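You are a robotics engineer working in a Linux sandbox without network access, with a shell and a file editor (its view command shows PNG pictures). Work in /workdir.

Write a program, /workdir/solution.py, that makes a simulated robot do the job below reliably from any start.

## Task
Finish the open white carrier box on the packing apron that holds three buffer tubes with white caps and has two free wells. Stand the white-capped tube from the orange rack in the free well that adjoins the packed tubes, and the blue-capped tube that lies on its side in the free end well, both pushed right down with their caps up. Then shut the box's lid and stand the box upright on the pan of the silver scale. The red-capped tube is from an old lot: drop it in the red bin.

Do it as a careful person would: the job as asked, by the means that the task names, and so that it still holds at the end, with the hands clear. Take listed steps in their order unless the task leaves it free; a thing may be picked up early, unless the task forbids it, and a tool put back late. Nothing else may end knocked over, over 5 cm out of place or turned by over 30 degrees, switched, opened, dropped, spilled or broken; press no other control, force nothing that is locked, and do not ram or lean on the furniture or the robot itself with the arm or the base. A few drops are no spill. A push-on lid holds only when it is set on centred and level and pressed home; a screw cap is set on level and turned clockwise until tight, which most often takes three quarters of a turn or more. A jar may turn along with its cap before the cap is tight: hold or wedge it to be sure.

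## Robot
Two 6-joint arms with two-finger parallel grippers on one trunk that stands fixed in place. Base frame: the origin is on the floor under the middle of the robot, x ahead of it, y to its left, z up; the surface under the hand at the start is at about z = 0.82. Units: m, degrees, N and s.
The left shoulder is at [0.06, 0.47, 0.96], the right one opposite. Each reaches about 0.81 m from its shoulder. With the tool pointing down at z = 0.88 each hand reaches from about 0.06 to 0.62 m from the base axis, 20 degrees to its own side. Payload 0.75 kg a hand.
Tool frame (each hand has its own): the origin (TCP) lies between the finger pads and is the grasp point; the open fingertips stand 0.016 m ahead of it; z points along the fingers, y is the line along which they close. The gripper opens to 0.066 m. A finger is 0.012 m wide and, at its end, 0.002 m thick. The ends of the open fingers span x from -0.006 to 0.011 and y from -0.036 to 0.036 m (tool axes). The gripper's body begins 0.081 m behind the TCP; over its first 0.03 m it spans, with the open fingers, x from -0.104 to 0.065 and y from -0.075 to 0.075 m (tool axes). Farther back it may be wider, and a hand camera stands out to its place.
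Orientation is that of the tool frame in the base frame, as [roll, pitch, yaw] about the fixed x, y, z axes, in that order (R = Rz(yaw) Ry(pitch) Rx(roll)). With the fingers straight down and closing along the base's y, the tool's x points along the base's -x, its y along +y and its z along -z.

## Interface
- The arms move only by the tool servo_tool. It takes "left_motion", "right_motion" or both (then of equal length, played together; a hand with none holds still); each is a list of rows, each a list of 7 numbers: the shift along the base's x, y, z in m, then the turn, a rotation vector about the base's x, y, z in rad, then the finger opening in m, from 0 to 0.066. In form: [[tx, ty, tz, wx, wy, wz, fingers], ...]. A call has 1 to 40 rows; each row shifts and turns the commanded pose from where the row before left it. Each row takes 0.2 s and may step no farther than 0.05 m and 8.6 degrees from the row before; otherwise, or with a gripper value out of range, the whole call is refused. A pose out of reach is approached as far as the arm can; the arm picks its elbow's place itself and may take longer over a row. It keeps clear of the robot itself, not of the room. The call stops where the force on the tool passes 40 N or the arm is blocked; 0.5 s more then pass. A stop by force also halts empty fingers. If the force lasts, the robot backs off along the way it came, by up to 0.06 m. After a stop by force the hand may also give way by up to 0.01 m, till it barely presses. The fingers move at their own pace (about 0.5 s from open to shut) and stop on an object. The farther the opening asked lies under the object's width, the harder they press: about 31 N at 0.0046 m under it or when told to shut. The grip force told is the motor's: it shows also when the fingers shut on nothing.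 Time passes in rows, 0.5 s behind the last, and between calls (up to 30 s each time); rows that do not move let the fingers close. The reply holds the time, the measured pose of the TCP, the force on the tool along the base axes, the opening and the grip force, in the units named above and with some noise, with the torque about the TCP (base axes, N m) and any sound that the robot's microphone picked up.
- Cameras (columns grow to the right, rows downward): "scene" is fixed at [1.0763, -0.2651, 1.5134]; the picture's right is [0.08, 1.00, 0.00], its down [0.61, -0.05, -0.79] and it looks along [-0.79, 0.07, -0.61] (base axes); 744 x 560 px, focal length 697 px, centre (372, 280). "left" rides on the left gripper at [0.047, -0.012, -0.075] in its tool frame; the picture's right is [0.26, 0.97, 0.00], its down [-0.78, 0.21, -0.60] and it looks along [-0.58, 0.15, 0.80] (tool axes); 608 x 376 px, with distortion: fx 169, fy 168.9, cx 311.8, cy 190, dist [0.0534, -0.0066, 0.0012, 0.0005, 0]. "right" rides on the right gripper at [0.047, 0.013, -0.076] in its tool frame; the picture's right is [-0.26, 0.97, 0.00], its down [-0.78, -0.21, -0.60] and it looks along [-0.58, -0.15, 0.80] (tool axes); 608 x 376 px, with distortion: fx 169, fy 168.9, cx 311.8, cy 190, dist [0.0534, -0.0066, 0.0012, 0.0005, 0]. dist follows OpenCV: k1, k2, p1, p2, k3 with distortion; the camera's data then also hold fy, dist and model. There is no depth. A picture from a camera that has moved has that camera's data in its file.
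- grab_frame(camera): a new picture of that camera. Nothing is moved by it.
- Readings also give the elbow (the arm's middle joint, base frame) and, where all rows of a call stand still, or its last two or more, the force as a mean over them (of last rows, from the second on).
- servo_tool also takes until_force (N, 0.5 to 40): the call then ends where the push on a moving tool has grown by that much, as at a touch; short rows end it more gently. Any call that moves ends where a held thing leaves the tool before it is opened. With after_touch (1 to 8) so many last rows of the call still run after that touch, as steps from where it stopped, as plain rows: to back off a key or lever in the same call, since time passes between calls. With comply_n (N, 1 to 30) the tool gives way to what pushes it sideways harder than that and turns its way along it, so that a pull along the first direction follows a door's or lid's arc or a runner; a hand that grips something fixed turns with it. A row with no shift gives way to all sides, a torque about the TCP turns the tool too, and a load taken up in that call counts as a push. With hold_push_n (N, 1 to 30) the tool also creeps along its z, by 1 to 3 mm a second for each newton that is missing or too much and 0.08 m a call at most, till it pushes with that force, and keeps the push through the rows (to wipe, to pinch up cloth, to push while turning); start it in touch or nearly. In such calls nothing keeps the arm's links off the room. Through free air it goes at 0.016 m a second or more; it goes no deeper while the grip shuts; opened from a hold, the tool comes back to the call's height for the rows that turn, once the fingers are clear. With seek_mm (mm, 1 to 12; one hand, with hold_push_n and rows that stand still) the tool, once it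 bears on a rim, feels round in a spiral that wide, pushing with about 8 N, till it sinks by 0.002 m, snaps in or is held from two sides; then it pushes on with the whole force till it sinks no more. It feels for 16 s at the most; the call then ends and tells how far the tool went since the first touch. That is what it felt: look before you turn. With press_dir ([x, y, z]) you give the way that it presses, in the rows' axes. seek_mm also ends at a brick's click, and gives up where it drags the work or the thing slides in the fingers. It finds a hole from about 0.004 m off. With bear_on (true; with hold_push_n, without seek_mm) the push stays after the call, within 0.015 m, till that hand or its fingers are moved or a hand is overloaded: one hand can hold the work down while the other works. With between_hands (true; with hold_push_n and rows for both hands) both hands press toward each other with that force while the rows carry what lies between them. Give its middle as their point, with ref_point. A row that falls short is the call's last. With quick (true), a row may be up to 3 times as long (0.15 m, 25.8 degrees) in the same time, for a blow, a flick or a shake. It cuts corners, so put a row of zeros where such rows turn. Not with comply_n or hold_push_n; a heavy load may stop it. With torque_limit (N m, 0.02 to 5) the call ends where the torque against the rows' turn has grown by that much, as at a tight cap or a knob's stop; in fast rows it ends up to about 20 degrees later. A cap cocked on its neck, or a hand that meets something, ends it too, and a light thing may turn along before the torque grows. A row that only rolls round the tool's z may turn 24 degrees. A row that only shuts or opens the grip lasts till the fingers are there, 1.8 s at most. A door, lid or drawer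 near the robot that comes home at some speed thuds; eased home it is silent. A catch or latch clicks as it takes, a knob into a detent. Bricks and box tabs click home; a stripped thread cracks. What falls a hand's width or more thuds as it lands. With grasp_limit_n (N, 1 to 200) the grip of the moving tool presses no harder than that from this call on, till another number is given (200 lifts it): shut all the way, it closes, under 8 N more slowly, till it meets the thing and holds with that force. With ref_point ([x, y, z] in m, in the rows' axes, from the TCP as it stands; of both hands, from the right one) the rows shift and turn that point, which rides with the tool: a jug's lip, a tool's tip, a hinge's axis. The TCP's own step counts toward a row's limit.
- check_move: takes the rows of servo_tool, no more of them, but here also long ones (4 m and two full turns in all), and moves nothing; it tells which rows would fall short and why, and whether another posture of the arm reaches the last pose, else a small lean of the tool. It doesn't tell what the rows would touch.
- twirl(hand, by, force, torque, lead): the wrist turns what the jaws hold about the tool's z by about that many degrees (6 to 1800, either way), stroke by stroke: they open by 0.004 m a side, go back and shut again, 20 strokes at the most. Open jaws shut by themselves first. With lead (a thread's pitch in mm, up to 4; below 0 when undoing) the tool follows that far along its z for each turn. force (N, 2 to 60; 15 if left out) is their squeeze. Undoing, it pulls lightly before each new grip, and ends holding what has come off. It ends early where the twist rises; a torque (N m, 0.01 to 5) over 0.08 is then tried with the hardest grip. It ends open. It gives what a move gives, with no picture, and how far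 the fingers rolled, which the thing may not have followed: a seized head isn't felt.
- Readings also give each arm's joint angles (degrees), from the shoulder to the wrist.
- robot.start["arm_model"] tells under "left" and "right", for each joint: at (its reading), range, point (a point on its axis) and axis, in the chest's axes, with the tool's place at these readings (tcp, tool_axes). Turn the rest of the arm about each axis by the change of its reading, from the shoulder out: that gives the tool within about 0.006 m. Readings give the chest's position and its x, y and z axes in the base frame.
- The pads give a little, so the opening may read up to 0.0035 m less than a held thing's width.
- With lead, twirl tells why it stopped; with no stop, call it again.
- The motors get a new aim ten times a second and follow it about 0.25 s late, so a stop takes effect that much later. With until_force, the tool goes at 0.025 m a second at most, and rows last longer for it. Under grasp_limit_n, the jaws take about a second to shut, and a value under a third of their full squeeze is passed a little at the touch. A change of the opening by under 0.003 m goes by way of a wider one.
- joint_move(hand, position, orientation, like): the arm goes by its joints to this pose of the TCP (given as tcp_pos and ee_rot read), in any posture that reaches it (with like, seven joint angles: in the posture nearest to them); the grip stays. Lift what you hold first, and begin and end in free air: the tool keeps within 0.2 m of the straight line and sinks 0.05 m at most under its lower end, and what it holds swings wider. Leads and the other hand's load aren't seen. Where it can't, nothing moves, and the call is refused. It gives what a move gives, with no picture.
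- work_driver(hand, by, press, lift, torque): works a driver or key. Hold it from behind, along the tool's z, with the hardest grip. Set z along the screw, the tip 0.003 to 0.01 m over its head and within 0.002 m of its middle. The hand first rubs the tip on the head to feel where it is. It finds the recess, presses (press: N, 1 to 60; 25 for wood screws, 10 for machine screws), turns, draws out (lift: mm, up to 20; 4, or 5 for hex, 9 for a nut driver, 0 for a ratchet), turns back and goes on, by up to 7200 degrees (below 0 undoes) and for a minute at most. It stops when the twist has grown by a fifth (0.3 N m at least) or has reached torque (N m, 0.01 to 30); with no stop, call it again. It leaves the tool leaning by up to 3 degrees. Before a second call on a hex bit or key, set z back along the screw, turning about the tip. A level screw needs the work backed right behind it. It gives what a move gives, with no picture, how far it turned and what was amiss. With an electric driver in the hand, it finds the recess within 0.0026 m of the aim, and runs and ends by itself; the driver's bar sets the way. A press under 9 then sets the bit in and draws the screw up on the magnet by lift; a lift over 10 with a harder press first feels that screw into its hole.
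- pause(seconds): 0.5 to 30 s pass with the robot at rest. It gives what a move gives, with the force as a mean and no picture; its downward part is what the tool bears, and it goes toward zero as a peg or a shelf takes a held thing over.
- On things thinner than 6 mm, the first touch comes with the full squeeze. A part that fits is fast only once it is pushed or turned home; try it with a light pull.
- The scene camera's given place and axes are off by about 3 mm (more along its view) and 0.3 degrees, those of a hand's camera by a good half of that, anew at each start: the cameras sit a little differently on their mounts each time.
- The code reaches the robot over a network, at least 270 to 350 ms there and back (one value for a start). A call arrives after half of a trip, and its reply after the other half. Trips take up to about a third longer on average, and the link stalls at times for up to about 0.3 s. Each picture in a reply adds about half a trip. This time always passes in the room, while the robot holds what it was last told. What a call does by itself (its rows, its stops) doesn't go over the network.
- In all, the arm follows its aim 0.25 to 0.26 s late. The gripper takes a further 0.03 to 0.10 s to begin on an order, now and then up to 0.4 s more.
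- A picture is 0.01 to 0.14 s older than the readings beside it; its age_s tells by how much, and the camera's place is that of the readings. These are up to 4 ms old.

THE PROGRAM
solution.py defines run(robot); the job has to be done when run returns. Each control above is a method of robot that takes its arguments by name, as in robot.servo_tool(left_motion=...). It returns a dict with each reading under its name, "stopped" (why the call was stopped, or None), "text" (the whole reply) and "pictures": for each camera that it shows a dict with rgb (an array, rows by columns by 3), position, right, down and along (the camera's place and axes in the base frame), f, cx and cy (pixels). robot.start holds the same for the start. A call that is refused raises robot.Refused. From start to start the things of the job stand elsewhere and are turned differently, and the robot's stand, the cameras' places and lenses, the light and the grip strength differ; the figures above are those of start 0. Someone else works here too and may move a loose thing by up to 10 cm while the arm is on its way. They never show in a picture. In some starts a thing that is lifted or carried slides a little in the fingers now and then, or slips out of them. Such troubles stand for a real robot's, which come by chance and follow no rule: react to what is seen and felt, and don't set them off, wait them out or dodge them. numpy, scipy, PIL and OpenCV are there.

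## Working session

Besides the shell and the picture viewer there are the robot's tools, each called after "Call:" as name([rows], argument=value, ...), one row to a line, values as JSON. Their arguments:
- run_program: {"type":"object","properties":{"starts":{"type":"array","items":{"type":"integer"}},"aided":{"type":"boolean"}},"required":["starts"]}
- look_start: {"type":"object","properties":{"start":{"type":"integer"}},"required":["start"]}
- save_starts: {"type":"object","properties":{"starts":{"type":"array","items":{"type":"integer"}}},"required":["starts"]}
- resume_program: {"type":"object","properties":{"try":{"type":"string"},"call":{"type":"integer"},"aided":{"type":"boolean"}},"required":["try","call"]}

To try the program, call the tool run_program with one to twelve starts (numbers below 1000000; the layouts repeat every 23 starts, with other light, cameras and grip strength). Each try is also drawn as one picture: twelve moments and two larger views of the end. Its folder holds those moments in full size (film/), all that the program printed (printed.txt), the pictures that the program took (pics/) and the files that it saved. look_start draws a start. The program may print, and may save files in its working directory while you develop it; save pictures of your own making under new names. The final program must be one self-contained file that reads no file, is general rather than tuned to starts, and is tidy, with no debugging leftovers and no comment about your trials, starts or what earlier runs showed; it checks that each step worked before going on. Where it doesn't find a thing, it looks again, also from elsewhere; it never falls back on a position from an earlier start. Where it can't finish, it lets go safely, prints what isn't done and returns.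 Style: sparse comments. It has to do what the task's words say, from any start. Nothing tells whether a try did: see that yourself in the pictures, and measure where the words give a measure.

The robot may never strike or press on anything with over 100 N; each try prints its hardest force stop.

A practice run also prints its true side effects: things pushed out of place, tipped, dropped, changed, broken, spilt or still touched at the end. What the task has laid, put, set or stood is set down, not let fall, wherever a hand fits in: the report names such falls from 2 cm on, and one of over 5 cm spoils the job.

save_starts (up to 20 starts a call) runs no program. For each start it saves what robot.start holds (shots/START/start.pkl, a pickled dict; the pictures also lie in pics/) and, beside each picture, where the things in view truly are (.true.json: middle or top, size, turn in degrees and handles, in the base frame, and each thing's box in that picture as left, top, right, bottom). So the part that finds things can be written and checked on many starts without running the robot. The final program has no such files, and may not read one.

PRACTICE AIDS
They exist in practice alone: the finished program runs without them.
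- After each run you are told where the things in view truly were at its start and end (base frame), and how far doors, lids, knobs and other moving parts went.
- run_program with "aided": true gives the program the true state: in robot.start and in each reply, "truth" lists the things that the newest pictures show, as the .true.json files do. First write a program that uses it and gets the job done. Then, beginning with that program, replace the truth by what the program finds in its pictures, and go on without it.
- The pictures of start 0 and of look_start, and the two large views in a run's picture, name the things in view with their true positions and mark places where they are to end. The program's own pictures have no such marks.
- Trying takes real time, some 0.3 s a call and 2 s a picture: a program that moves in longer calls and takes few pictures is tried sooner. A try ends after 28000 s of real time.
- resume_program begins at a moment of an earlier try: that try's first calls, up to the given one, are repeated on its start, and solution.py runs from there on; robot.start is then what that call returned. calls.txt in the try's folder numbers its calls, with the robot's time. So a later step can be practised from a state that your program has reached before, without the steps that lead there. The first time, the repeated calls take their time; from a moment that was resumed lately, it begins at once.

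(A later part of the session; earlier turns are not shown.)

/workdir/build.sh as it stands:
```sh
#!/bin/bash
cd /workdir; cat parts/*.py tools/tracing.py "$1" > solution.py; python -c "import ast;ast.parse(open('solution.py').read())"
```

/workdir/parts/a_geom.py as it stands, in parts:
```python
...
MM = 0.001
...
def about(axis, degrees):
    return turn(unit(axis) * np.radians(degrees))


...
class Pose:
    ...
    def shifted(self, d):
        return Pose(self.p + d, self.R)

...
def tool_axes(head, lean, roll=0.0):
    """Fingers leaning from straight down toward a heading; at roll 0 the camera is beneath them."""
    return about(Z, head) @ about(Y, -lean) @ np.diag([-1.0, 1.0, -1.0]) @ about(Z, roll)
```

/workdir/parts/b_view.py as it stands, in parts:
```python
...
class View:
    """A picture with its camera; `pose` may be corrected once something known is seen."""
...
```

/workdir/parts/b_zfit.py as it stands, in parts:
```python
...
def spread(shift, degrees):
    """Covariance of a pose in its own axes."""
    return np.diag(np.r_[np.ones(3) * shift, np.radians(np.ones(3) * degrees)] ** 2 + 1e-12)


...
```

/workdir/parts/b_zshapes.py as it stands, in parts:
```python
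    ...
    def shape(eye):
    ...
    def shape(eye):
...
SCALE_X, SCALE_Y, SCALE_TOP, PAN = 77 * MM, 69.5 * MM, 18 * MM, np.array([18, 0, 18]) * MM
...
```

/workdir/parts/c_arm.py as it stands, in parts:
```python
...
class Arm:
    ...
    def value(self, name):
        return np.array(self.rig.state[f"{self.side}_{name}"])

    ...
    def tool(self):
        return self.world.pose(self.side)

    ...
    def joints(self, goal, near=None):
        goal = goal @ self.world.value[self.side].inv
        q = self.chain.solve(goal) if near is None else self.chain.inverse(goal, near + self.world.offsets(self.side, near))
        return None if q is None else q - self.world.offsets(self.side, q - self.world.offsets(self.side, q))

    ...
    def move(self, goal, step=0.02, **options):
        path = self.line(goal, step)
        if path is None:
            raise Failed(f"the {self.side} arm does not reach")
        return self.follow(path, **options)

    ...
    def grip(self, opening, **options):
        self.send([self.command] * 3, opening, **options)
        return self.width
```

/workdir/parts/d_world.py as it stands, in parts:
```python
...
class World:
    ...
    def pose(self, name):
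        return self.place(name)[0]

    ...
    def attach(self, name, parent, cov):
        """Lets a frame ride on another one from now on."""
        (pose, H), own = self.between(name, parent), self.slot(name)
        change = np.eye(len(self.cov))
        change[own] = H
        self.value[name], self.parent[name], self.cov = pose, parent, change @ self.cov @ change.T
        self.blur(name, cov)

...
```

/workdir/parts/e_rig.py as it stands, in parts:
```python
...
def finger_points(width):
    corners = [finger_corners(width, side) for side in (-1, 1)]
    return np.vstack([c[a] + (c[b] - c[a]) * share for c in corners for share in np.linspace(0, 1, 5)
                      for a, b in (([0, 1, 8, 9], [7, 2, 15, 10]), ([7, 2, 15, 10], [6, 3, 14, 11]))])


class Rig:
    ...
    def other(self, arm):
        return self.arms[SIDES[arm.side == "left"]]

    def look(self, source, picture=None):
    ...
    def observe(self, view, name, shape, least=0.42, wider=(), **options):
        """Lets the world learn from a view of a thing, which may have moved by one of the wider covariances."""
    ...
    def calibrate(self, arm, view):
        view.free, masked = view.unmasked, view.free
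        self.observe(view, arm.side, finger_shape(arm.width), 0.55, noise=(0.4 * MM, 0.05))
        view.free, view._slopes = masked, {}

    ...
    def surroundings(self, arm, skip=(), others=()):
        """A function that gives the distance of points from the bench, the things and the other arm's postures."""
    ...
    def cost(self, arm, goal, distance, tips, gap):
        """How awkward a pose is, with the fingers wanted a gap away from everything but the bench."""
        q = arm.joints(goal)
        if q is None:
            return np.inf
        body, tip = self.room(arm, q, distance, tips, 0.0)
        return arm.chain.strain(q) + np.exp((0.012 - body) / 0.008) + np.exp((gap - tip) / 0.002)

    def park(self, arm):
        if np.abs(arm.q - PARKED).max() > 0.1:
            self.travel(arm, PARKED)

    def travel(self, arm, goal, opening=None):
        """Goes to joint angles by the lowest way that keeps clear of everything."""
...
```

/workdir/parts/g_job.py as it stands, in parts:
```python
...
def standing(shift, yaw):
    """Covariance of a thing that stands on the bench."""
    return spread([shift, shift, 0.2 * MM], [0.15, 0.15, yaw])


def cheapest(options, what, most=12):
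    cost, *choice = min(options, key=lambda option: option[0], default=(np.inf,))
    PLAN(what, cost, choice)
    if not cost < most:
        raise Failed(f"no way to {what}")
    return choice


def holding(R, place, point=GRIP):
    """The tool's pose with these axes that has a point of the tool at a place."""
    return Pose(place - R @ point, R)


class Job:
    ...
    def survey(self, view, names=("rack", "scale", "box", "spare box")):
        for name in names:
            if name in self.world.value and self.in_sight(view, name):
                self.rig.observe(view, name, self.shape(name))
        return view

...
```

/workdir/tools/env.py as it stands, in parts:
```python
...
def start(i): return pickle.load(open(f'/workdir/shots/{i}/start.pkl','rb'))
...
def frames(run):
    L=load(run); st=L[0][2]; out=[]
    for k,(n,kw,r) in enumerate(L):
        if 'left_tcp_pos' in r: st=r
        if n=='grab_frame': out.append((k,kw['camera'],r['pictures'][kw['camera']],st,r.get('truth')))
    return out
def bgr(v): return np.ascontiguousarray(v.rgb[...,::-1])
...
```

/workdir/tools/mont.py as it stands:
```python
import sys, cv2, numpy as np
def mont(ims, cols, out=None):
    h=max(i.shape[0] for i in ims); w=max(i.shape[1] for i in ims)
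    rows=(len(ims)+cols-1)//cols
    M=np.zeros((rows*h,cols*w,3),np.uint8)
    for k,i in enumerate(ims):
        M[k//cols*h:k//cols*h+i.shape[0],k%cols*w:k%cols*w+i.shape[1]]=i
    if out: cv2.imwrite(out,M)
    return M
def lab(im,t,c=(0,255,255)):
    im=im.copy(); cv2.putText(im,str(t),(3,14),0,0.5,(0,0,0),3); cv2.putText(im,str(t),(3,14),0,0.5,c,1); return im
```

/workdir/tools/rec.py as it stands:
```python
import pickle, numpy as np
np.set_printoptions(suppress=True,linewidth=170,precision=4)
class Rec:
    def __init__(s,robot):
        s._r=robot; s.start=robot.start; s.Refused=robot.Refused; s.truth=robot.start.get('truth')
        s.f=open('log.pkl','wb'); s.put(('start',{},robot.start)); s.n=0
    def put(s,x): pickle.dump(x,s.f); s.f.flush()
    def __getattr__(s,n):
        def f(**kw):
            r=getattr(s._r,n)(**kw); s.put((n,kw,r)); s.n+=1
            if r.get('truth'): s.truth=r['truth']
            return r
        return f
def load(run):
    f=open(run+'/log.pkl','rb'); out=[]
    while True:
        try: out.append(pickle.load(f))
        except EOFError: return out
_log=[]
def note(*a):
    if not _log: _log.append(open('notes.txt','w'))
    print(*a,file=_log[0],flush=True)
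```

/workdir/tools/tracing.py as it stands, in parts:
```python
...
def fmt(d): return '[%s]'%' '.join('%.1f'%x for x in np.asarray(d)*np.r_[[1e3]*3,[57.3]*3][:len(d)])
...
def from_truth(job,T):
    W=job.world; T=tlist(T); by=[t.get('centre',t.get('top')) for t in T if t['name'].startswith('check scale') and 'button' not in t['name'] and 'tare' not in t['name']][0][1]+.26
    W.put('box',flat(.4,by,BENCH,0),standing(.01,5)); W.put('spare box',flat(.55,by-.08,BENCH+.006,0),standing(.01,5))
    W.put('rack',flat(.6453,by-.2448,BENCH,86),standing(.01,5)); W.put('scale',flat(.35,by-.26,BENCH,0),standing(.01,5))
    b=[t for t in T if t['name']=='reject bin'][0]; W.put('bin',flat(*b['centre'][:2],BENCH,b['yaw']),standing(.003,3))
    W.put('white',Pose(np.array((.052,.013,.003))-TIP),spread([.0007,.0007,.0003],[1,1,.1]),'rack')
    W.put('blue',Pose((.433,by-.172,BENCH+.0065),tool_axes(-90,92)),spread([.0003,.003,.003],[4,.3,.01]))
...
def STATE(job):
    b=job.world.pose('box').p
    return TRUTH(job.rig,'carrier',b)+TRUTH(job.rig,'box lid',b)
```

```bash
cd /workdir && cat > exp3.py <<'E'

def run(robot):
    robot=Rec(robot); rig=Rig(robot); job=Job(rig); from_truth(job,robot.start['truth']); W=rig.world
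    job.survey(rig.look('scene',robot.start['pictures']['scene']))
    for a in job.arms:
        v=rig.look(a.side,robot.start['pictures'][a.side]); rig.calibrate(a,v); job.survey(v)
    END=np.array([3.3,0,16])*MM
    def at(R,x,z,tilt,w):
        """x,z: the front fingertip"""
        T=about(Y,-tilt)
        return W.pose('box')@holding(T@R,np.array([x,0,z])*MM+T@X*w*MM/2,END)
    KEYS=[(-20,40,0,60),(-12,46,0,25),(-12,46,32,25),(-19,49,32,25),(-24,43,32,25),(-25,34,32,25)]
    opts=[]
    for arm in job.arms:
        dist=rig.surroundings(arm,['box'])
        for head in (90,-90):
            for lean in (0,12,-12):
                R=tool_axes(head,lean)
                opts.append((sum(rig.cost(arm,at(R,*k),dist,finger_points(k[3]*MM),0.003) for k in (KEYS[0],KEYS[-1]))+(lean/40)**2,arm,R))
    arm,R=cheapest(opts,'lid')
    rig.park(rig.other(arm))
    def see():
        v=rig.look(arm.side); rig.observe(v,'box',job.shape('box'),wider=[standing(.003,3)])
    rig.travel(arm,arm.joints(at(R,-23,120,0,66)),0.066); job.survey(rig.look(arm.side))
    arm.move(at(R,-23,85,0,66)); see()
    arm.move(at(R,*KEYS[0]),0.008,opening=0.06); see()
    for a,b,n in zip(KEYS,KEYS[1:],(5,4,2,2,3)):
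        for p in np.linspace(a,b,n+1)[1:]:
            arm.move(at(R,*p),0.002,opening=p[3]*MM); rig.robot.grab_frame(camera=arm.side)
            note('want',p.round(1),'miss',fmt(arm.tool@END-at(R,*p)@END),STATE(job),rig.state.get('heard'),arm.width)
    arm.move(at(R,-25,55,32,25),0.005)
    arm.move(at(R,-25,75,0,50),0.01,opening=0.05); job.lid=0; see()
    arm.move(at(R,-20,28,0,40),0.008,opening=0.04); see()
    note('grip',arm.grip(0,grasp_limit_n=20),arm.value('grip_force'),STATE(job))
    note('grip',arm.grip(0),arm.value('grip_force'),STATE(job))
    W.attach('box',arm.side,spread([.0005,.0005,.0005],[1,1,1]))
    arm.move(arm.tool.shifted(.03*Z),.005); see(); note('lifted',STATE(job),fmt(W.value['box'].p))
    def over(h): return W.pose('scale')@Pose(PAN+h*Z)@W.value['box'].inv
    arm.move(over(.015),.02); v=rig.look(arm.side); job.survey(v); note('over',STATE(job),W.pose('box').p)
    for h in (.004,0,-.003):
        arm.move(over(h),.002); rig.robot.grab_frame(camera=arm.side); note('down',STATE(job),W.pose('box').p,arm.value('ft_force'))
    arm.grip(.04); W.attach('box','scale',standing(.001,1))
    arm.move(arm.tool.shifted(.06*Z),.01); see(); note('end',STATE(job),W.pose('box').p)
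    rig.park(arm); rig.look('scene')
E
./build.sh exp3.py
```

```text
(no output)
```

Call:
run_program(starts=[0,8,20], aided=true)

```text
start 0: the program crashed; ended at 87 s after 48 calls; force stops 0; side effects: dial box3 is still touched; picture: runs/016_start0/film.png
truly, at the start (base frame, m): packed small tube middle [0.636, -0.112, 0.846], turned -90.0 degrees; fourth well of the carrier box in dial pocket 3 top [0.4, 0.065, 0.822], turned -90.0 degrees; loose small tube middle [0.433, -0.073, 0.826], turned 0.0 degrees; last well of the carrier box in dial pocket 3 top [0.4, 0.05, 0.822], turned -90.0 degrees; box lid middle [0.417, 0.08, 0.883], turned to 120.0 degrees (shut 0.0, open 115.0); carrier box middle [0.4, 0.08, 0.845], turned -90.0 degrees; check scale pan top [0.368, -0.18, 0.838], turned -90.0 degrees; red-capped old-lot tube middle [0.53, -0.331, 0.83], turned -101.0 degrees; reject bin middle [0.351, -0.458, 0.855], turned 18.0 degrees; packed small tube middle [0.4, 0.08, 0.845], turned -16.0 degrees; packed small tube middle [0.4, 0.095, 0.845], turned -53.0 degrees; packed small tube middle [0.4, 0.11, 0.845], turned -90.0 degrees; check scale tare button middle [0.292, -0.225, 0.839], slid to -0.0 (shut 0.0, open 0.002); check scale middle [0.35, -0.18, 0.829], turned -90.0 degrees; box lid middle [0.567, 0.0, 0.889], turned to 120.0 degrees (shut 0.0, open 115.0); carrier box middle [0.55, 0.0, 0.851], turned -90.0 degrees
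truly, at the end (base frame, m): packed small tube middle [0.636, -0.112, 0.846], turned -90.0 degrees; fourth well of the carrier box in dial pocket 3 top [0.401, 0.064, 0.851], turned -90.0 degrees; loose small tube middle [0.433, -0.073, 0.826], turned 0.0 degrees; last well of the carrier box in dial pocket 3 top [0.401, 0.049, 0.851], turned -90.0 degrees; box lid middle [0.398, 0.079, 0.9], turned to -0.0 degrees (shut 0.0, open 115.0); carrier box middle [0.401, 0.079, 0.875], turned -90.0 degrees; check scale pan top [0.368, -0.18, 0.838], turned -90.0 degrees; red-capped old-lot tube middle [0.53, -0.331, 0.83], turned -101.0 degrees; reject bin middle [0.351, -0.458, 0.855], turned 18.0 degrees; carrier box middle [0.55, 0.0, 0.851], turned -90.0 degrees; box lid middle [0.567, 0.0, 0.889], turned to 120.0 degrees (shut 0.0, open 115.0); check scale middle [0.35, -0.18, 0.829], turned -90.0 degrees; print button middle [0.513, -0.565, 0.9], slid to -0.0 (shut 0.0, open 0.004); hex key middle [0.7, 0.16, 0.822], turned -100.0 degrees; check scale tare button middle [0.292, -0.225, 0.839], slid to -0.0 (shut 0.0, open 0.002); printer lid middle [0.591, -0.535, 0.902], turned to -0.0 degrees (shut 0.0, open 105.0)
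truly, parts that move: box lid turns from 0 (shut) to 115 (open) degrees: 120 at the start, 22.4 to 120 on the way, 22.4 at the end; check scale tare button slides from 0 (shut) to 2 (open) mm: -0 at the start, -0 to -0 on the way, -0 at the end; box lid turns from 0 (shut) to 115 (open) degrees: 120 at the start, 120 to 120 on the way, 120 at the end; print button slides from 0 (shut) to 4 (open) mm: -0 at the start, -0 to -0 on the way, -0 at the end; printer lid turns from 0 (shut) to 105 (open) degrees: -0 at the start, -0 to -0 on the way, -0 at the end; box lid turns from 0 (shut) to 115 (open) degrees: 98.2 at the start, 98.2 to 98.2 on the way, 98.2 at the end; box lid turns from 0 (shut) to 115 (open) degrees: 73.7 at the start, 42.3 to 73.7 on the way, 42.3 at the end; box lid turns from 0 (shut) to 115 (open) degrees: 20.4 at the start, 20.4 to 20.4 on the way, 20.4 at the end
Traceback (most recent call last):
  File "solution.py", line 1240, in run
    arm.move(over(.015),.02); v=rig.look(arm.side); job.survey(v); note('over',STATE(job),W.pose('box').p)
    ~~~~~~~~^^^^^^^^^^^^^^^^
  File "solution.py", line 691, in move
    raise Failed(f"the {self.side} arm does not reach")
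<run_path>.Failed: the left arm does not reach

start 8: the program crashed; ended at 86 s after 48 calls; force stops 0; side effects: dial box3 is still touched; picture: runs/016_start8/film.png
truly, at the start (base frame, m): packed small tube middle [0.636, -0.112, 0.846], turned -90.0 degrees; fourth well of the carrier box in dial pocket 3 top [0.4, 0.065, 0.822], turned -90.0 degrees; loose small tube middle [0.433, -0.073, 0.826], turned 0.0 degrees; last well of the carrier box in dial pocket 3 top [0.4, 0.05, 0.822], turned -90.0 degrees; box lid middle [0.417, 0.08, 0.883], turned to 120.0 degrees (shut 0.0, open 115.0); carrier box middle [0.4, 0.08, 0.845], turned -90.0 degrees; check scale pan top [0.368, -0.18, 0.838], turned -90.0 degrees; red-capped old-lot tube middle [0.53, -0.331, 0.83], turned -101.0 degrees; reject bin middle [0.283, -0.355, 0.855], turned -67.0 degrees; packed small tube middle [0.4, 0.08, 0.845], turned -16.0 degrees; packed small tube middle [0.4, 0.095, 0.845], turned -53.0 degrees; packed small tube middle [0.4, 0.11, 0.845], turned -90.0 degrees; check scale tare button middle [0.292, -0.225, 0.839], slid to -0.0 (shut 0.0, open 0.002); check scale middle [0.35, -0.18, 0.829], turned -90.0 degrees; box lid middle [0.567, 0.0, 0.889], turned to 120.0 degrees (shut 0.0, open 115.0); carrier box middle [0.55, 0.0, 0.851], turned -90.0 degrees
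truly, at the end (base frame, m): packed small tube middle [0.636, -0.112, 0.846], turned -90.0 degrees; fourth well of the carrier box in dial pocket 3 top [0.396, 0.065, 0.852], turned -90.0 degrees; loose small tube middle [0.433, -0.073, 0.826], turned 0.0 degrees; last well of the carrier box in dial pocket 3 top [0.396, 0.05, 0.852], turned -90.0 degrees; box lid middle [0.394, 0.08, 0.901], turned to -0.0 degrees (shut 0.0, open 115.0); carrier box middle [0.397, 0.08, 0.875], turned -90.0 degrees; check scale pan top [0.368, -0.18, 0.838], turned -90.0 degrees; red-capped old-lot tube middle [0.53, -0.331, 0.83], turned -101.0 degrees; reject bin middle [0.283, -0.355, 0.855], turned -67.0 degrees; carrier box middle [0.55, 0.0, 0.851], turned -90.0 degrees; box lid middle [0.567, 0.0, 0.889], turned to 120.0 degrees (shut 0.0, open 115.0); check scale middle [0.35, -0.18, 0.829], turned -90.0 degrees; print button middle [0.513, -0.565, 0.9], slid to -0.0 (shut 0.0, open 0.004); hex key middle [0.7, 0.16, 0.822], turned -100.0 degrees; check scale tare button middle [0.292, -0.225, 0.839], slid to -0.0 (shut 0.0, open 0.002); printer lid middle [0.591, -0.535, 0.902], turned to -0.0 degrees (shut 0.0, open 105.0)
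truly, parts that move: box lid turns from 0 (shut) to 115 (open) degrees: 120 at the start, 22.4 to 120 on the way, 22.4 at the end; check scale tare button slides from 0 (shut) to 2 (open) mm: -0 at the start, -0 to -0 on the way, -0 at the end; box lid turns from 0 (shut) to 115 (open) degrees: 120 at the start, 120 to 120 on the way, 120 at the end; printer lid turns from 0 (shut) to 105 (open) degrees: -0 at the start, -0 to -0 on the way, -0 at the end; top drawer slides from 0 (shut) to 340 (open) mm: 0 at the start, 0 to 0 on the way, 0 at the end; print button slides from 0 (shut) to 4 (open) mm: -0 at the start, -0 to -0 on the way, -0 at the end; box lid turns from 0 (shut) to 115 (open) degrees: 89.9 at the start, 89.9 to 89.9 on the way, 89.9 at the end; box lid turns from 0 (shut) to 115 (open) degrees: 20.6 at the start, 20.6 to 20.6 on the way, 20.6 at the end
Traceback (most recent call last):
  File "solution.py", line 1240, in run
    arm.move(over(.015),.02); v=rig.look(arm.side); job.survey(v); note('over',STATE(job),W.pose('box').p)
    ~~~~~~~~^^^^^^^^^^^^^^^^
  File "solution.py", line 691, in move
    raise Failed(f"the {self.side} arm does not reach")
<run_path>.Failed: the left arm does not reach

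start 20: the program ran to its end; ended at 114 s after 61 calls; force stops 0; side effects: none; picture: runs/016_start20/film.png
truly, at the start (base frame, m): packed small tube middle [0.636, 0.138, 0.846], turned -90.0 degrees; fourth well of the carrier box in dial pocket 3 top [0.4, 0.315, 0.822], turned -90.0 degrees; loose small tube middle [0.433, 0.177, 0.826], turned 0.0 degrees; last well of the carrier box in dial pocket 3 top [0.4, 0.3, 0.822], turned -90.0 degrees; box lid middle [0.417, 0.33, 0.883], turned to 120.0 degrees (shut 0.0, open 115.0); carrier box middle [0.4, 0.33, 0.845], turned -90.0 degrees; check scale pan top [0.368, 0.07, 0.838], turned -90.0 degrees; red-capped old-lot tube middle [0.53, -0.081, 0.83], turned -101.0 degrees; reject bin middle [0.303, -0.179, 0.855], turned 35.0 degrees; print button middle [0.513, -0.315, 0.9], slid to -0.0 (shut 0.0, open 0.004); label printer plug middle [0.602, -0.477, 0.872], turned -90.0 degrees; label printer cord middle [0.546, -0.422, 0.831]; shipping carton left flap middle [0.462, -0.719, 0.904], turned to 7.0 degrees (shut -90.0, open 60.0); printer lid middle [0.591, -0.285, 0.902], turned to -0.0 degrees (shut 0.0, open 105.0); label printer middle [0.551, -0.285, 0.857], turned -90.0 degrees; packed small tube middle [0.4, 0.36, 0.845], turned -90.0 degrees
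truly, at the end (base frame, m): packed small tube middle [0.636, 0.138, 0.846], turned -90.0 degrees; fourth well of the carrier box in dial pocket 3 top [0.367, 0.055, 0.84], turned -89.0 degrees; loose small tube middle [0.433, 0.177, 0.826], turned 0.0 degrees; last well of the carrier box in dial pocket 3 top [0.367, 0.04, 0.84], turned -89.0 degrees; box lid middle [0.365, 0.07, 0.891], turned to 10.8 degrees (shut 0.0, open 115.0); carrier box middle [0.367, 0.07, 0.863], turned -89.0 degrees; check scale pan top [0.368, 0.07, 0.838], turned -90.0 degrees; red-capped old-lot tube middle [0.53, -0.081, 0.83], turned -101.0 degrees; reject bin middle [0.303, -0.179, 0.855], turned 35.0 degrees; print button middle [0.513, -0.315, 0.9], slid to -0.0 (shut 0.0, open 0.004); shipping carton left flap middle [0.462, -0.719, 0.904], turned to 7.0 degrees (shut -90.0, open 60.0); label printer plug middle [0.602, -0.477, 0.872], turned -90.0 degrees; label printer cord middle [0.546, -0.422, 0.831]; shipping carton front flap middle [0.415, -0.797, 0.909], turned to 6.0 degrees (shut -90.0, open 60.0); printer lid middle [0.591, -0.285, 0.902], turned to -0.0 degrees (shut 0.0, open 105.0); label printer middle [0.551, -0.285, 0.857], turned -90.0 degrees
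truly, parts that move: box lid turns from 0 (shut) to 115 (open) degrees: 120 at the start, 10.8 to 120 on the way, 10.8 at the end; print button slides from 0 (shut) to 4 (open) mm: -0 at the start, -0 to -0 on the way, -0 at the end; shipping carton left flap turns from -90 (shut) to 60 (open) degrees: 7 at the start, 7 to 7 on the way, 7 at the end; printer lid turns from 0 (shut) to 105 (open) degrees: -0 at the start, -0 to -0 on the way, -0 at the end; box lid turns from 0 (shut) to 115 (open) degrees: 120 at the start, 66.4 to 120 on the way, 66.4 at the end; box lid turns from 0 (shut) to 115 (open) degrees: 120 at the start, 120 to 120 on the way, 120 at the end; top drawer slides from 0 (shut) to 340 (open) mm: 0 at the start, 0 to 0 on the way, 0 at the end; box lid turns from 0 (shut) to 115 (open) degrees: 91.4 at the start, 91.3 to 91.4 on the way, 91.3 at the end
```

```bash
cd /workdir && for r in runs/016_*; do echo $r; sed -n '/PLAN/,$p' $r/notes.txt | cut -c1-200; done
```

```text
runs/016_start0
PLAN lid 0.02 ['left', 'h0 l0']
  see 3 left scale 0.67/0.66 n88 [2.3 0.1 3.2 -0.9 -0.3 -0.0]  
  see 3 left box 0.60/0.59 n153 [-0.5 -0.9 -1.2 0.0 -0.0 0.2]  
  see 5 left box 0.66/0.66 n153 [-0.2 -0.0 -0.2 0.0 0.0 0.2]  
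  see 7 left box 0.75/0.74 n153 [-0.4 0.3 0.9 0.3 0.0 0.1]  
want [-18.4  41.2   0.   53. ] miss [-0.7 2.3 -2.7] [([0.4, 0.08, 0.845], 0, -90.0), ([0.417, 0.08, 0.883], 120.0, None)] None 0.0531
want [-16.8  42.4   0.   46. ] miss [0.8 0.1 -0.0] [([0.4, 0.08, 0.845], 0, -90.0), ([0.417, 0.08, 0.883], 120.0, None)] None 0.046
want [-15.2  43.6   0.   39. ] miss [-0.9 0.4 -0.3] [([0.4, 0.08, 0.845], 0, -90.0), ([0.417, 0.08, 0.883], 120.0, None)] None 0.0392
want [-13.6  44.8   0.   32. ] miss [-0.7 -0.5 -0.5] [([0.4, 0.08, 0.845], 0, -90.0), ([0.415, 0.08, 0.884], 112.5, None)] None 0.032
want [-12.  46.   0.  25.] miss [-0.7 -0.3 0.0] [([0.4, 0.08, 0.846], 1, -90.0), ([0.412, 0.08, 0.885], 98.2, None)] None 0.025
want [-12.  46.   8.  25.] miss [0.7 0.0 -0.2] [([0.4, 0.08, 0.845], 0, -90.0), ([0.41, 0.08, 0.884], 89.7, None)] None 0.025
want [-12.  46.  16.  25.] miss [0.1 -1.1 1.0] [([0.401, 0.08, 0.845], 0, -90.0), ([0.407, 0.08, 0.884], 73.7, None)] None 0.025
want [-12.  46.  24.  25.] miss [0.2 0.1 1.8] [([0.4, 0.08, 0.845], 0, -90.0), ([0.406, 0.08, 0.883], 66.8, None)] None 0.025
want [-12.  46.  32.  25.] miss [0.3 0.2 0.6] [([0.401, 0.08, 0.845], 0, -90.0), ([0.405, 0.08, 0.882], 60.8, None)] None 0.025
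want [-15.5  47.5  32.   25. ] miss [-0.9 0.2 -0.4] [([0.401, 0.08, 0.845], 0, -90.0), ([0.402, 0.08, 0.88], 46.2, None)] None 0.025
want [-19.  49.  32.  25.] miss [0.3 0.4 0.2] [([0.401, 0.08, 0.845], 0, -90.0), ([0.401, 0.08, 0.88], 42.3, None)] None 0.025
want [-21.5  46.   32.   25. ] miss [-0.1 0.4 -1.4] [([0.4, 0.08, 0.845], 0, -90.0), ([0.399, 0.08, 0.876], 22.4, None)] None 0.025
want [-24.  43.  32.  25.] miss [0.5 -0.4 1.7] [([0.399, 0.079, 0.846], 2, -90.0), ([0.396, 0.079, 0.876], 20.4, None)] None 0.025
want [-24.3  40.   32.   25. ] miss [0.4 -0.3 -0.1] [([0.399, 0.08, 0.845], 0, -90.0), ([0.396, 0.08, 0.871], -0.0, None)] thud 0.0253
want [-24.7  37.   32.   25. ] miss [1.4 -0.6 2.6] [([0.399, 0.079, 0.845], 0, -90.0), ([0.397, 0.079, 0.87], -0.0, None)] None 0.0254
want [-25.  34.  32.  25.] miss [1.9 -1.3 5.1] [([0.399, 0.078, 0.845], 0, -91.0), ([0.397, 0.078, 0.87], -0.0, None)] None 0.0255
  see 42 left box 0.63/0.62 n99 [-0.7 -1.5 0.3 -0.1 -0.3 -0.5]  
  see 44 left box 0.57/0.56 n99 [-0.4 -0.7 0.2 -0.6 -0.1 -0.6] wide 
grip 0.021 18.0 [([0.4, 0.079, 0.846], 0, -90.0), ([0.398, 0.079, 0.871], -0.0, None)]
grip 0.021 17.7 [([0.4, 0.079, 0.846], 0, -90.0), ([0.398, 0.079, 0.871], -0.0, None)]
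  see 48 left box 0.59/0.59 n61 [1.6 -0.2 -0.0 -0.6 -0.3 0.3] wide 
lifted [([0.401, 0.079, 0.875], 0, -90.0), ([0.398, 0.079, 0.9], -0.0, None)] [3.7 0.4 44.4]
runs/016_start20
PLAN lid 0.08 ['left', 'h0 l0']
  see 3 left scale 0.67/0.66 n80 [-0.7 -3.2 -1.0 0.3 -0.7 -0.5]  
  see 3 left box 0.62/0.59 n153 [-0.4 -2.2 2.3 0.8 -0.1 -0.6]  
  see 5 left box 0.62/0.61 n153 [-0.1 0.1 0.7 0.3 0.0 -0.2] wide 
  see 7 left box 0.73/0.73 n153 [-0.2 0.4 0.7 0.1 0.0 0.0]  
want [-18.4  41.2   0.   53. ] miss [-0.7 -0.4 -0.3] [([0.4, 0.33, 0.845], 0, -90.0), ([0.417, 0.33, 0.883], 120.0, None)] None 0.0533
want [-16.8  42.4   0.   46. ] miss [0.1 0.3 -0.5] [([0.4, 0.33, 0.845], 0, -90.0), ([0.417, 0.33, 0.883], 120.0, None)] None 0.0457
want [-15.2  43.6   0.   39. ] miss [-0.3 0.2 -0.4] [([0.4, 0.33, 0.845], 0, -90.0), ([0.417, 0.33, 0.883], 120.0, None)] None 0.039
want [-13.6  44.8   0.   32. ] miss [-0.4 0.8 0.7] [([0.4, 0.33, 0.845], 0, -90.0), ([0.415, 0.33, 0.884], 112.4, None)] None 0.032
want [-12.  46.   0.  25.] miss [0.8 1.0 0.3] [([0.4, 0.33, 0.845], 0, -90.0), ([0.412, 0.33, 0.884], 98.1, None)] None 0.025
want [-12.  46.   8.  25.] miss [0.6 1.0 1.4] [([0.4, 0.33, 0.846], 1, -90.0), ([0.41, 0.33, 0.885], 91.3, None)] None 0.025
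want [-12.  46.  16.  25.] miss [-0.3 0.2 1.3] [([0.4, 0.33, 0.845], 0, -90.0), ([0.406, 0.33, 0.884], 73.9, None)] None 0.025
want [-12.  46.  24.  25.] miss [0.9 0.1 1.5] [([0.4, 0.33, 0.845], 0, -90.0), ([0.405, 0.33, 0.883], 66.4, None)] None 0.025
want [-12.  46.  32.  25.] miss [-0.2 0.2 1.0] [([0.399, 0.33, 0.845], 0, -90.0), ([0.402, 0.33, 0.882], 55.4, None)] None 0.025
want [-15.5  47.5  32.   25. ] miss [-1.5 -0.0 -0.2] [([0.399, 0.33, 0.845], 0, -90.0), ([0.4, 0.33, 0.879], 39.5, None)] None 0.025
want [-19.  49.  32.  25.] miss [-0.1 0.4 0.1] [([0.399, 0.33, 0.845], 0, -90.0), ([0.399, 0.33, 0.878], 35.1, None)] None 0.025
want [-21.5  46.   32.   25. ] miss [0.5 0.5 -1.3] [([0.397, 0.33, 0.846], 3, -90.0), ([0.394, 0.33, 0.876], 20.5, None)] None 0.0252
want [-24.  43.  32.  25.] miss [0.8 -0.8 2.0] [([0.395, 0.33, 0.847], 7, -90.0), ([0.39, 0.33, 0.876], 20.3, None)] None 0.0252
want [-24.3  40.   32.   25. ] miss [1.0 -0.5 1.6] [([0.389, 0.33, 0.845], 0, -91.0), ([0.387, 0.33, 0.874], 15.1, None)] None 0.0253
want [-24.7  37.   32.   25. ] miss [1.8 -0.6 3.7] [([0.388, 0.329, 0.845], 1, -91.0), ([0.387, 0.329, 0.874], 15.0, None)] None 0.0257
want [-25.  34.  32.  25.] miss [4.1 -1.8 6.2] [([0.389, 0.329, 0.846], 1, -91.0), ([0.387, 0.329, 0.874], 15.0, None)] None 0.0263
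  see 42 left box 0.45/0.38 n66 [-12.1 -2.9 -0.5 -0.8 0.5 -1.2] wide REJECT
  see 44 left box 0.54/0.49 n61 [-9.1 -1.3 0.2 -0.1 0.1 0.1] wide 
grip 0.0209 18.2 [([0.399, 0.328, 0.846], 0, -90.0), ([0.397, 0.328, 0.873], 10.8, None)]
grip 0.0209 18.5 [([0.399, 0.328, 0.846], 0, -90.0), ([0.397, 0.328, 0.873], 10.8, None)]
  see 48 left box 0.62/0.58 n60 [8.4 -0.2 0.0 0.1 0.2 -0.7] wide 
lifted [([0.401, 0.327, 0.875], 0, -90.0), ([0.398, 0.327, 0.903], 10.8, None)] [0.9 0.2 43.2]
over [([0.366, 0.07, 0.881], 1, -89.0), ([0.363, 0.07, 0.909], 10.8, None)] [0.3676 0.0669 0.8553]
down [([0.367, 0.071, 0.867], 1, -89.0), ([0.365, 0.071, 0.895], 10.8, None)] [0.3689 0.0686 0.8411] [-3.   3.4 -1.8]
down [([0.366, 0.071, 0.864], 1, -89.0), ([0.364, 0.07, 0.892], 10.8, None)] [0.3683 0.0677 0.838 ] [ 4.9 -8.6  2.4]
down [([0.367, 0.07, 0.863], 0, -89.0), ([0.364, 0.07, 0.891], 10.8, None)] [0.3689 0.0674 0.8374] [ 2.2 -4.6  5.1]
  see 59 left box 0.54/0.53 n99 [0.1 -1.4 0.3 -0.7 0.1 0.8]  
end [([0.367, 0.07, 0.863], 0, -89.0), ([0.365, 0.07, 0.891], 10.8, None)] [0.3694 0.0669 0.8364]
runs/016_start8
PLAN lid 0.01 ['left', 'h0 l0']
  see 3 left scale 0.66/0.65 n86 [1.5 -3.6 3.4 -0.3 -0.1 0.2]  
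  see 3 left box 0.74/0.71 n153 [-0.5 -2.0 2.5 0.8 0.1 0.1]  
  see 5 left box 0.77/0.76 n153 [0.3 -0.0 1.2 0.3 0.1 0.2]  
  see 7 left box 0.84/0.84 n153 [-0.2 0.4 0.3 0.0 0.1 0.1]  
want [-18.4  41.2   0.   53. ] miss [-1.1 -0.2 -3.1] [([0.4, 0.08, 0.845], 0, -90.0), ([0.417, 0.08, 0.883], 120.0, None)] None 0.0532
want [-16.8  42.4   0.   46. ] miss [-0.5 -0.7 -2.1] [([0.4, 0.08, 0.845], 0, -90.0), ([0.417, 0.08, 0.883], 120.0, None)] None 0.0457
want [-15.2  43.6   0.   39. ] miss [-1.2 -1.5 -1.3] [([0.4, 0.08, 0.845], 0, -90.0), ([0.417, 0.08, 0.883], 120.0, None)] None 0.039
want [-13.6  44.8   0.   32. ] miss [0.1 0.1 2.2] [([0.4, 0.08, 0.845], 0, -90.0), ([0.416, 0.08, 0.884], 113.5, None)] None 0.032
want [-12.  46.   0.  25.] miss [-0.0 -0.6 0.7] [([0.4, 0.08, 0.845], 0, -90.0), ([0.412, 0.08, 0.884], 98.6, None)] None 0.0249
want [-12.  46.   8.  25.] miss [-0.3 0.2 0.9] [([0.399, 0.08, 0.846], 1, -90.0), ([0.409, 0.08, 0.885], 89.9, None)] None 0.0249
want [-12.  46.  16.  25.] miss [-0.3 -0.4 1.4] [([0.4, 0.08, 0.845], 0, -90.0), ([0.407, 0.08, 0.884], 74.9, None)] None 0.0249
want [-12.  46.  24.  25.] miss [0.4 -0.6 1.1] [([0.4, 0.08, 0.845], 0, -90.0), ([0.406, 0.08, 0.884], 70.7, None)] None 0.0249
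want [-12.  46.  32.  25.] miss [-0.1 -0.3 0.3] [([0.4, 0.08, 0.845], 0, -90.0), ([0.405, 0.08, 0.883], 62.8, None)] None 0.0249
want [-15.5  47.5  32.   25. ] miss [-0.1 0.1 0.6] [([0.4, 0.08, 0.845], 0, -90.0), ([0.403, 0.08, 0.882], 53.6, None)] None 0.0249
want [-19.  49.  32.  25.] miss [0.1 1.1 0.4] [([0.4, 0.08, 0.845], 0, -90.0), ([0.401, 0.08, 0.88], 45.8, None)] None 0.0249
want [-21.5  46.   32.   25. ] miss [-0.3 -0.2 -1.2] [([0.4, 0.08, 0.845], 0, -90.0), ([0.399, 0.08, 0.876], 22.4, None)] None 0.0249
want [-24.  43.  32.  25.] miss [0.8 0.2 1.1] [([0.397, 0.08, 0.847], 6, -90.0), ([0.392, 0.08, 0.876], 20.6, None)] None 0.0249
want [-24.3  40.   32.   25. ] miss [1.0 1.7 1.4] [([0.395, 0.081, 0.845], 0, -90.0), ([0.393, 0.081, 0.872], 7.5, None)] None 0.0249
want [-24.7  37.   32.   25. ] miss [1.0 -0.5 2.6] [([0.395, 0.079, 0.845], 0, -91.0), ([0.393, 0.079, 0.871], -0.0, None)] thud 0.0251
want [-25.  34.  32.  25.] miss [1.2 -0.4 5.1] [([0.395, 0.079, 0.845], 0, -91.0), ([0.393, 0.079, 0.87], -0.0, None)] None 0.0256
  see 42 left box 0.72/0.70 n66 [-5.1 -0.8 0.5 -0.1 -0.1 -0.9] wide 
  see 44 left box 0.65/0.64 n66 [-0.2 0.7 1.1 0.0 -0.3 0.0]  
grip 0.0208 18.5 [([0.397, 0.079, 0.846], 0, -91.0), ([0.395, 0.079, 0.871], -0.0, None)]
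grip 0.0208 18.0 [([0.396, 0.079, 0.846], 0, -91.0), ([0.394, 0.079, 0.871], -0.0, None)]
  see 48 left box 0.66/0.66 n61 [2.2 -0.0 0.1 -0.0 -0.0 0.1] wide 
lifted [([0.397, 0.08, 0.875], 0, -90.0), ([0.394, 0.08, 0.901], -0.0, None)] [4.1 0.3 43.0]
```

```bash
cd /workdir && python - <<'E'
exec(open('tools/env.py').read())
ims=[]
for run in ('runs/016_start20','runs/016_start8'):
    for k,cam,pic,st,T in frames(run):
        if k in (7,42,44,48) :
            im=bgr(View(pic))[20:320,150:470]
            ims.append(lab(cv2.resize(im,None,fx=1.4,fy=1.4,interpolation=cv2.INTER_CUBIC),f'{run[-7:]} {k}'))
mont(ims,4,'v/a.png')
E
```

```text
(no output)
```

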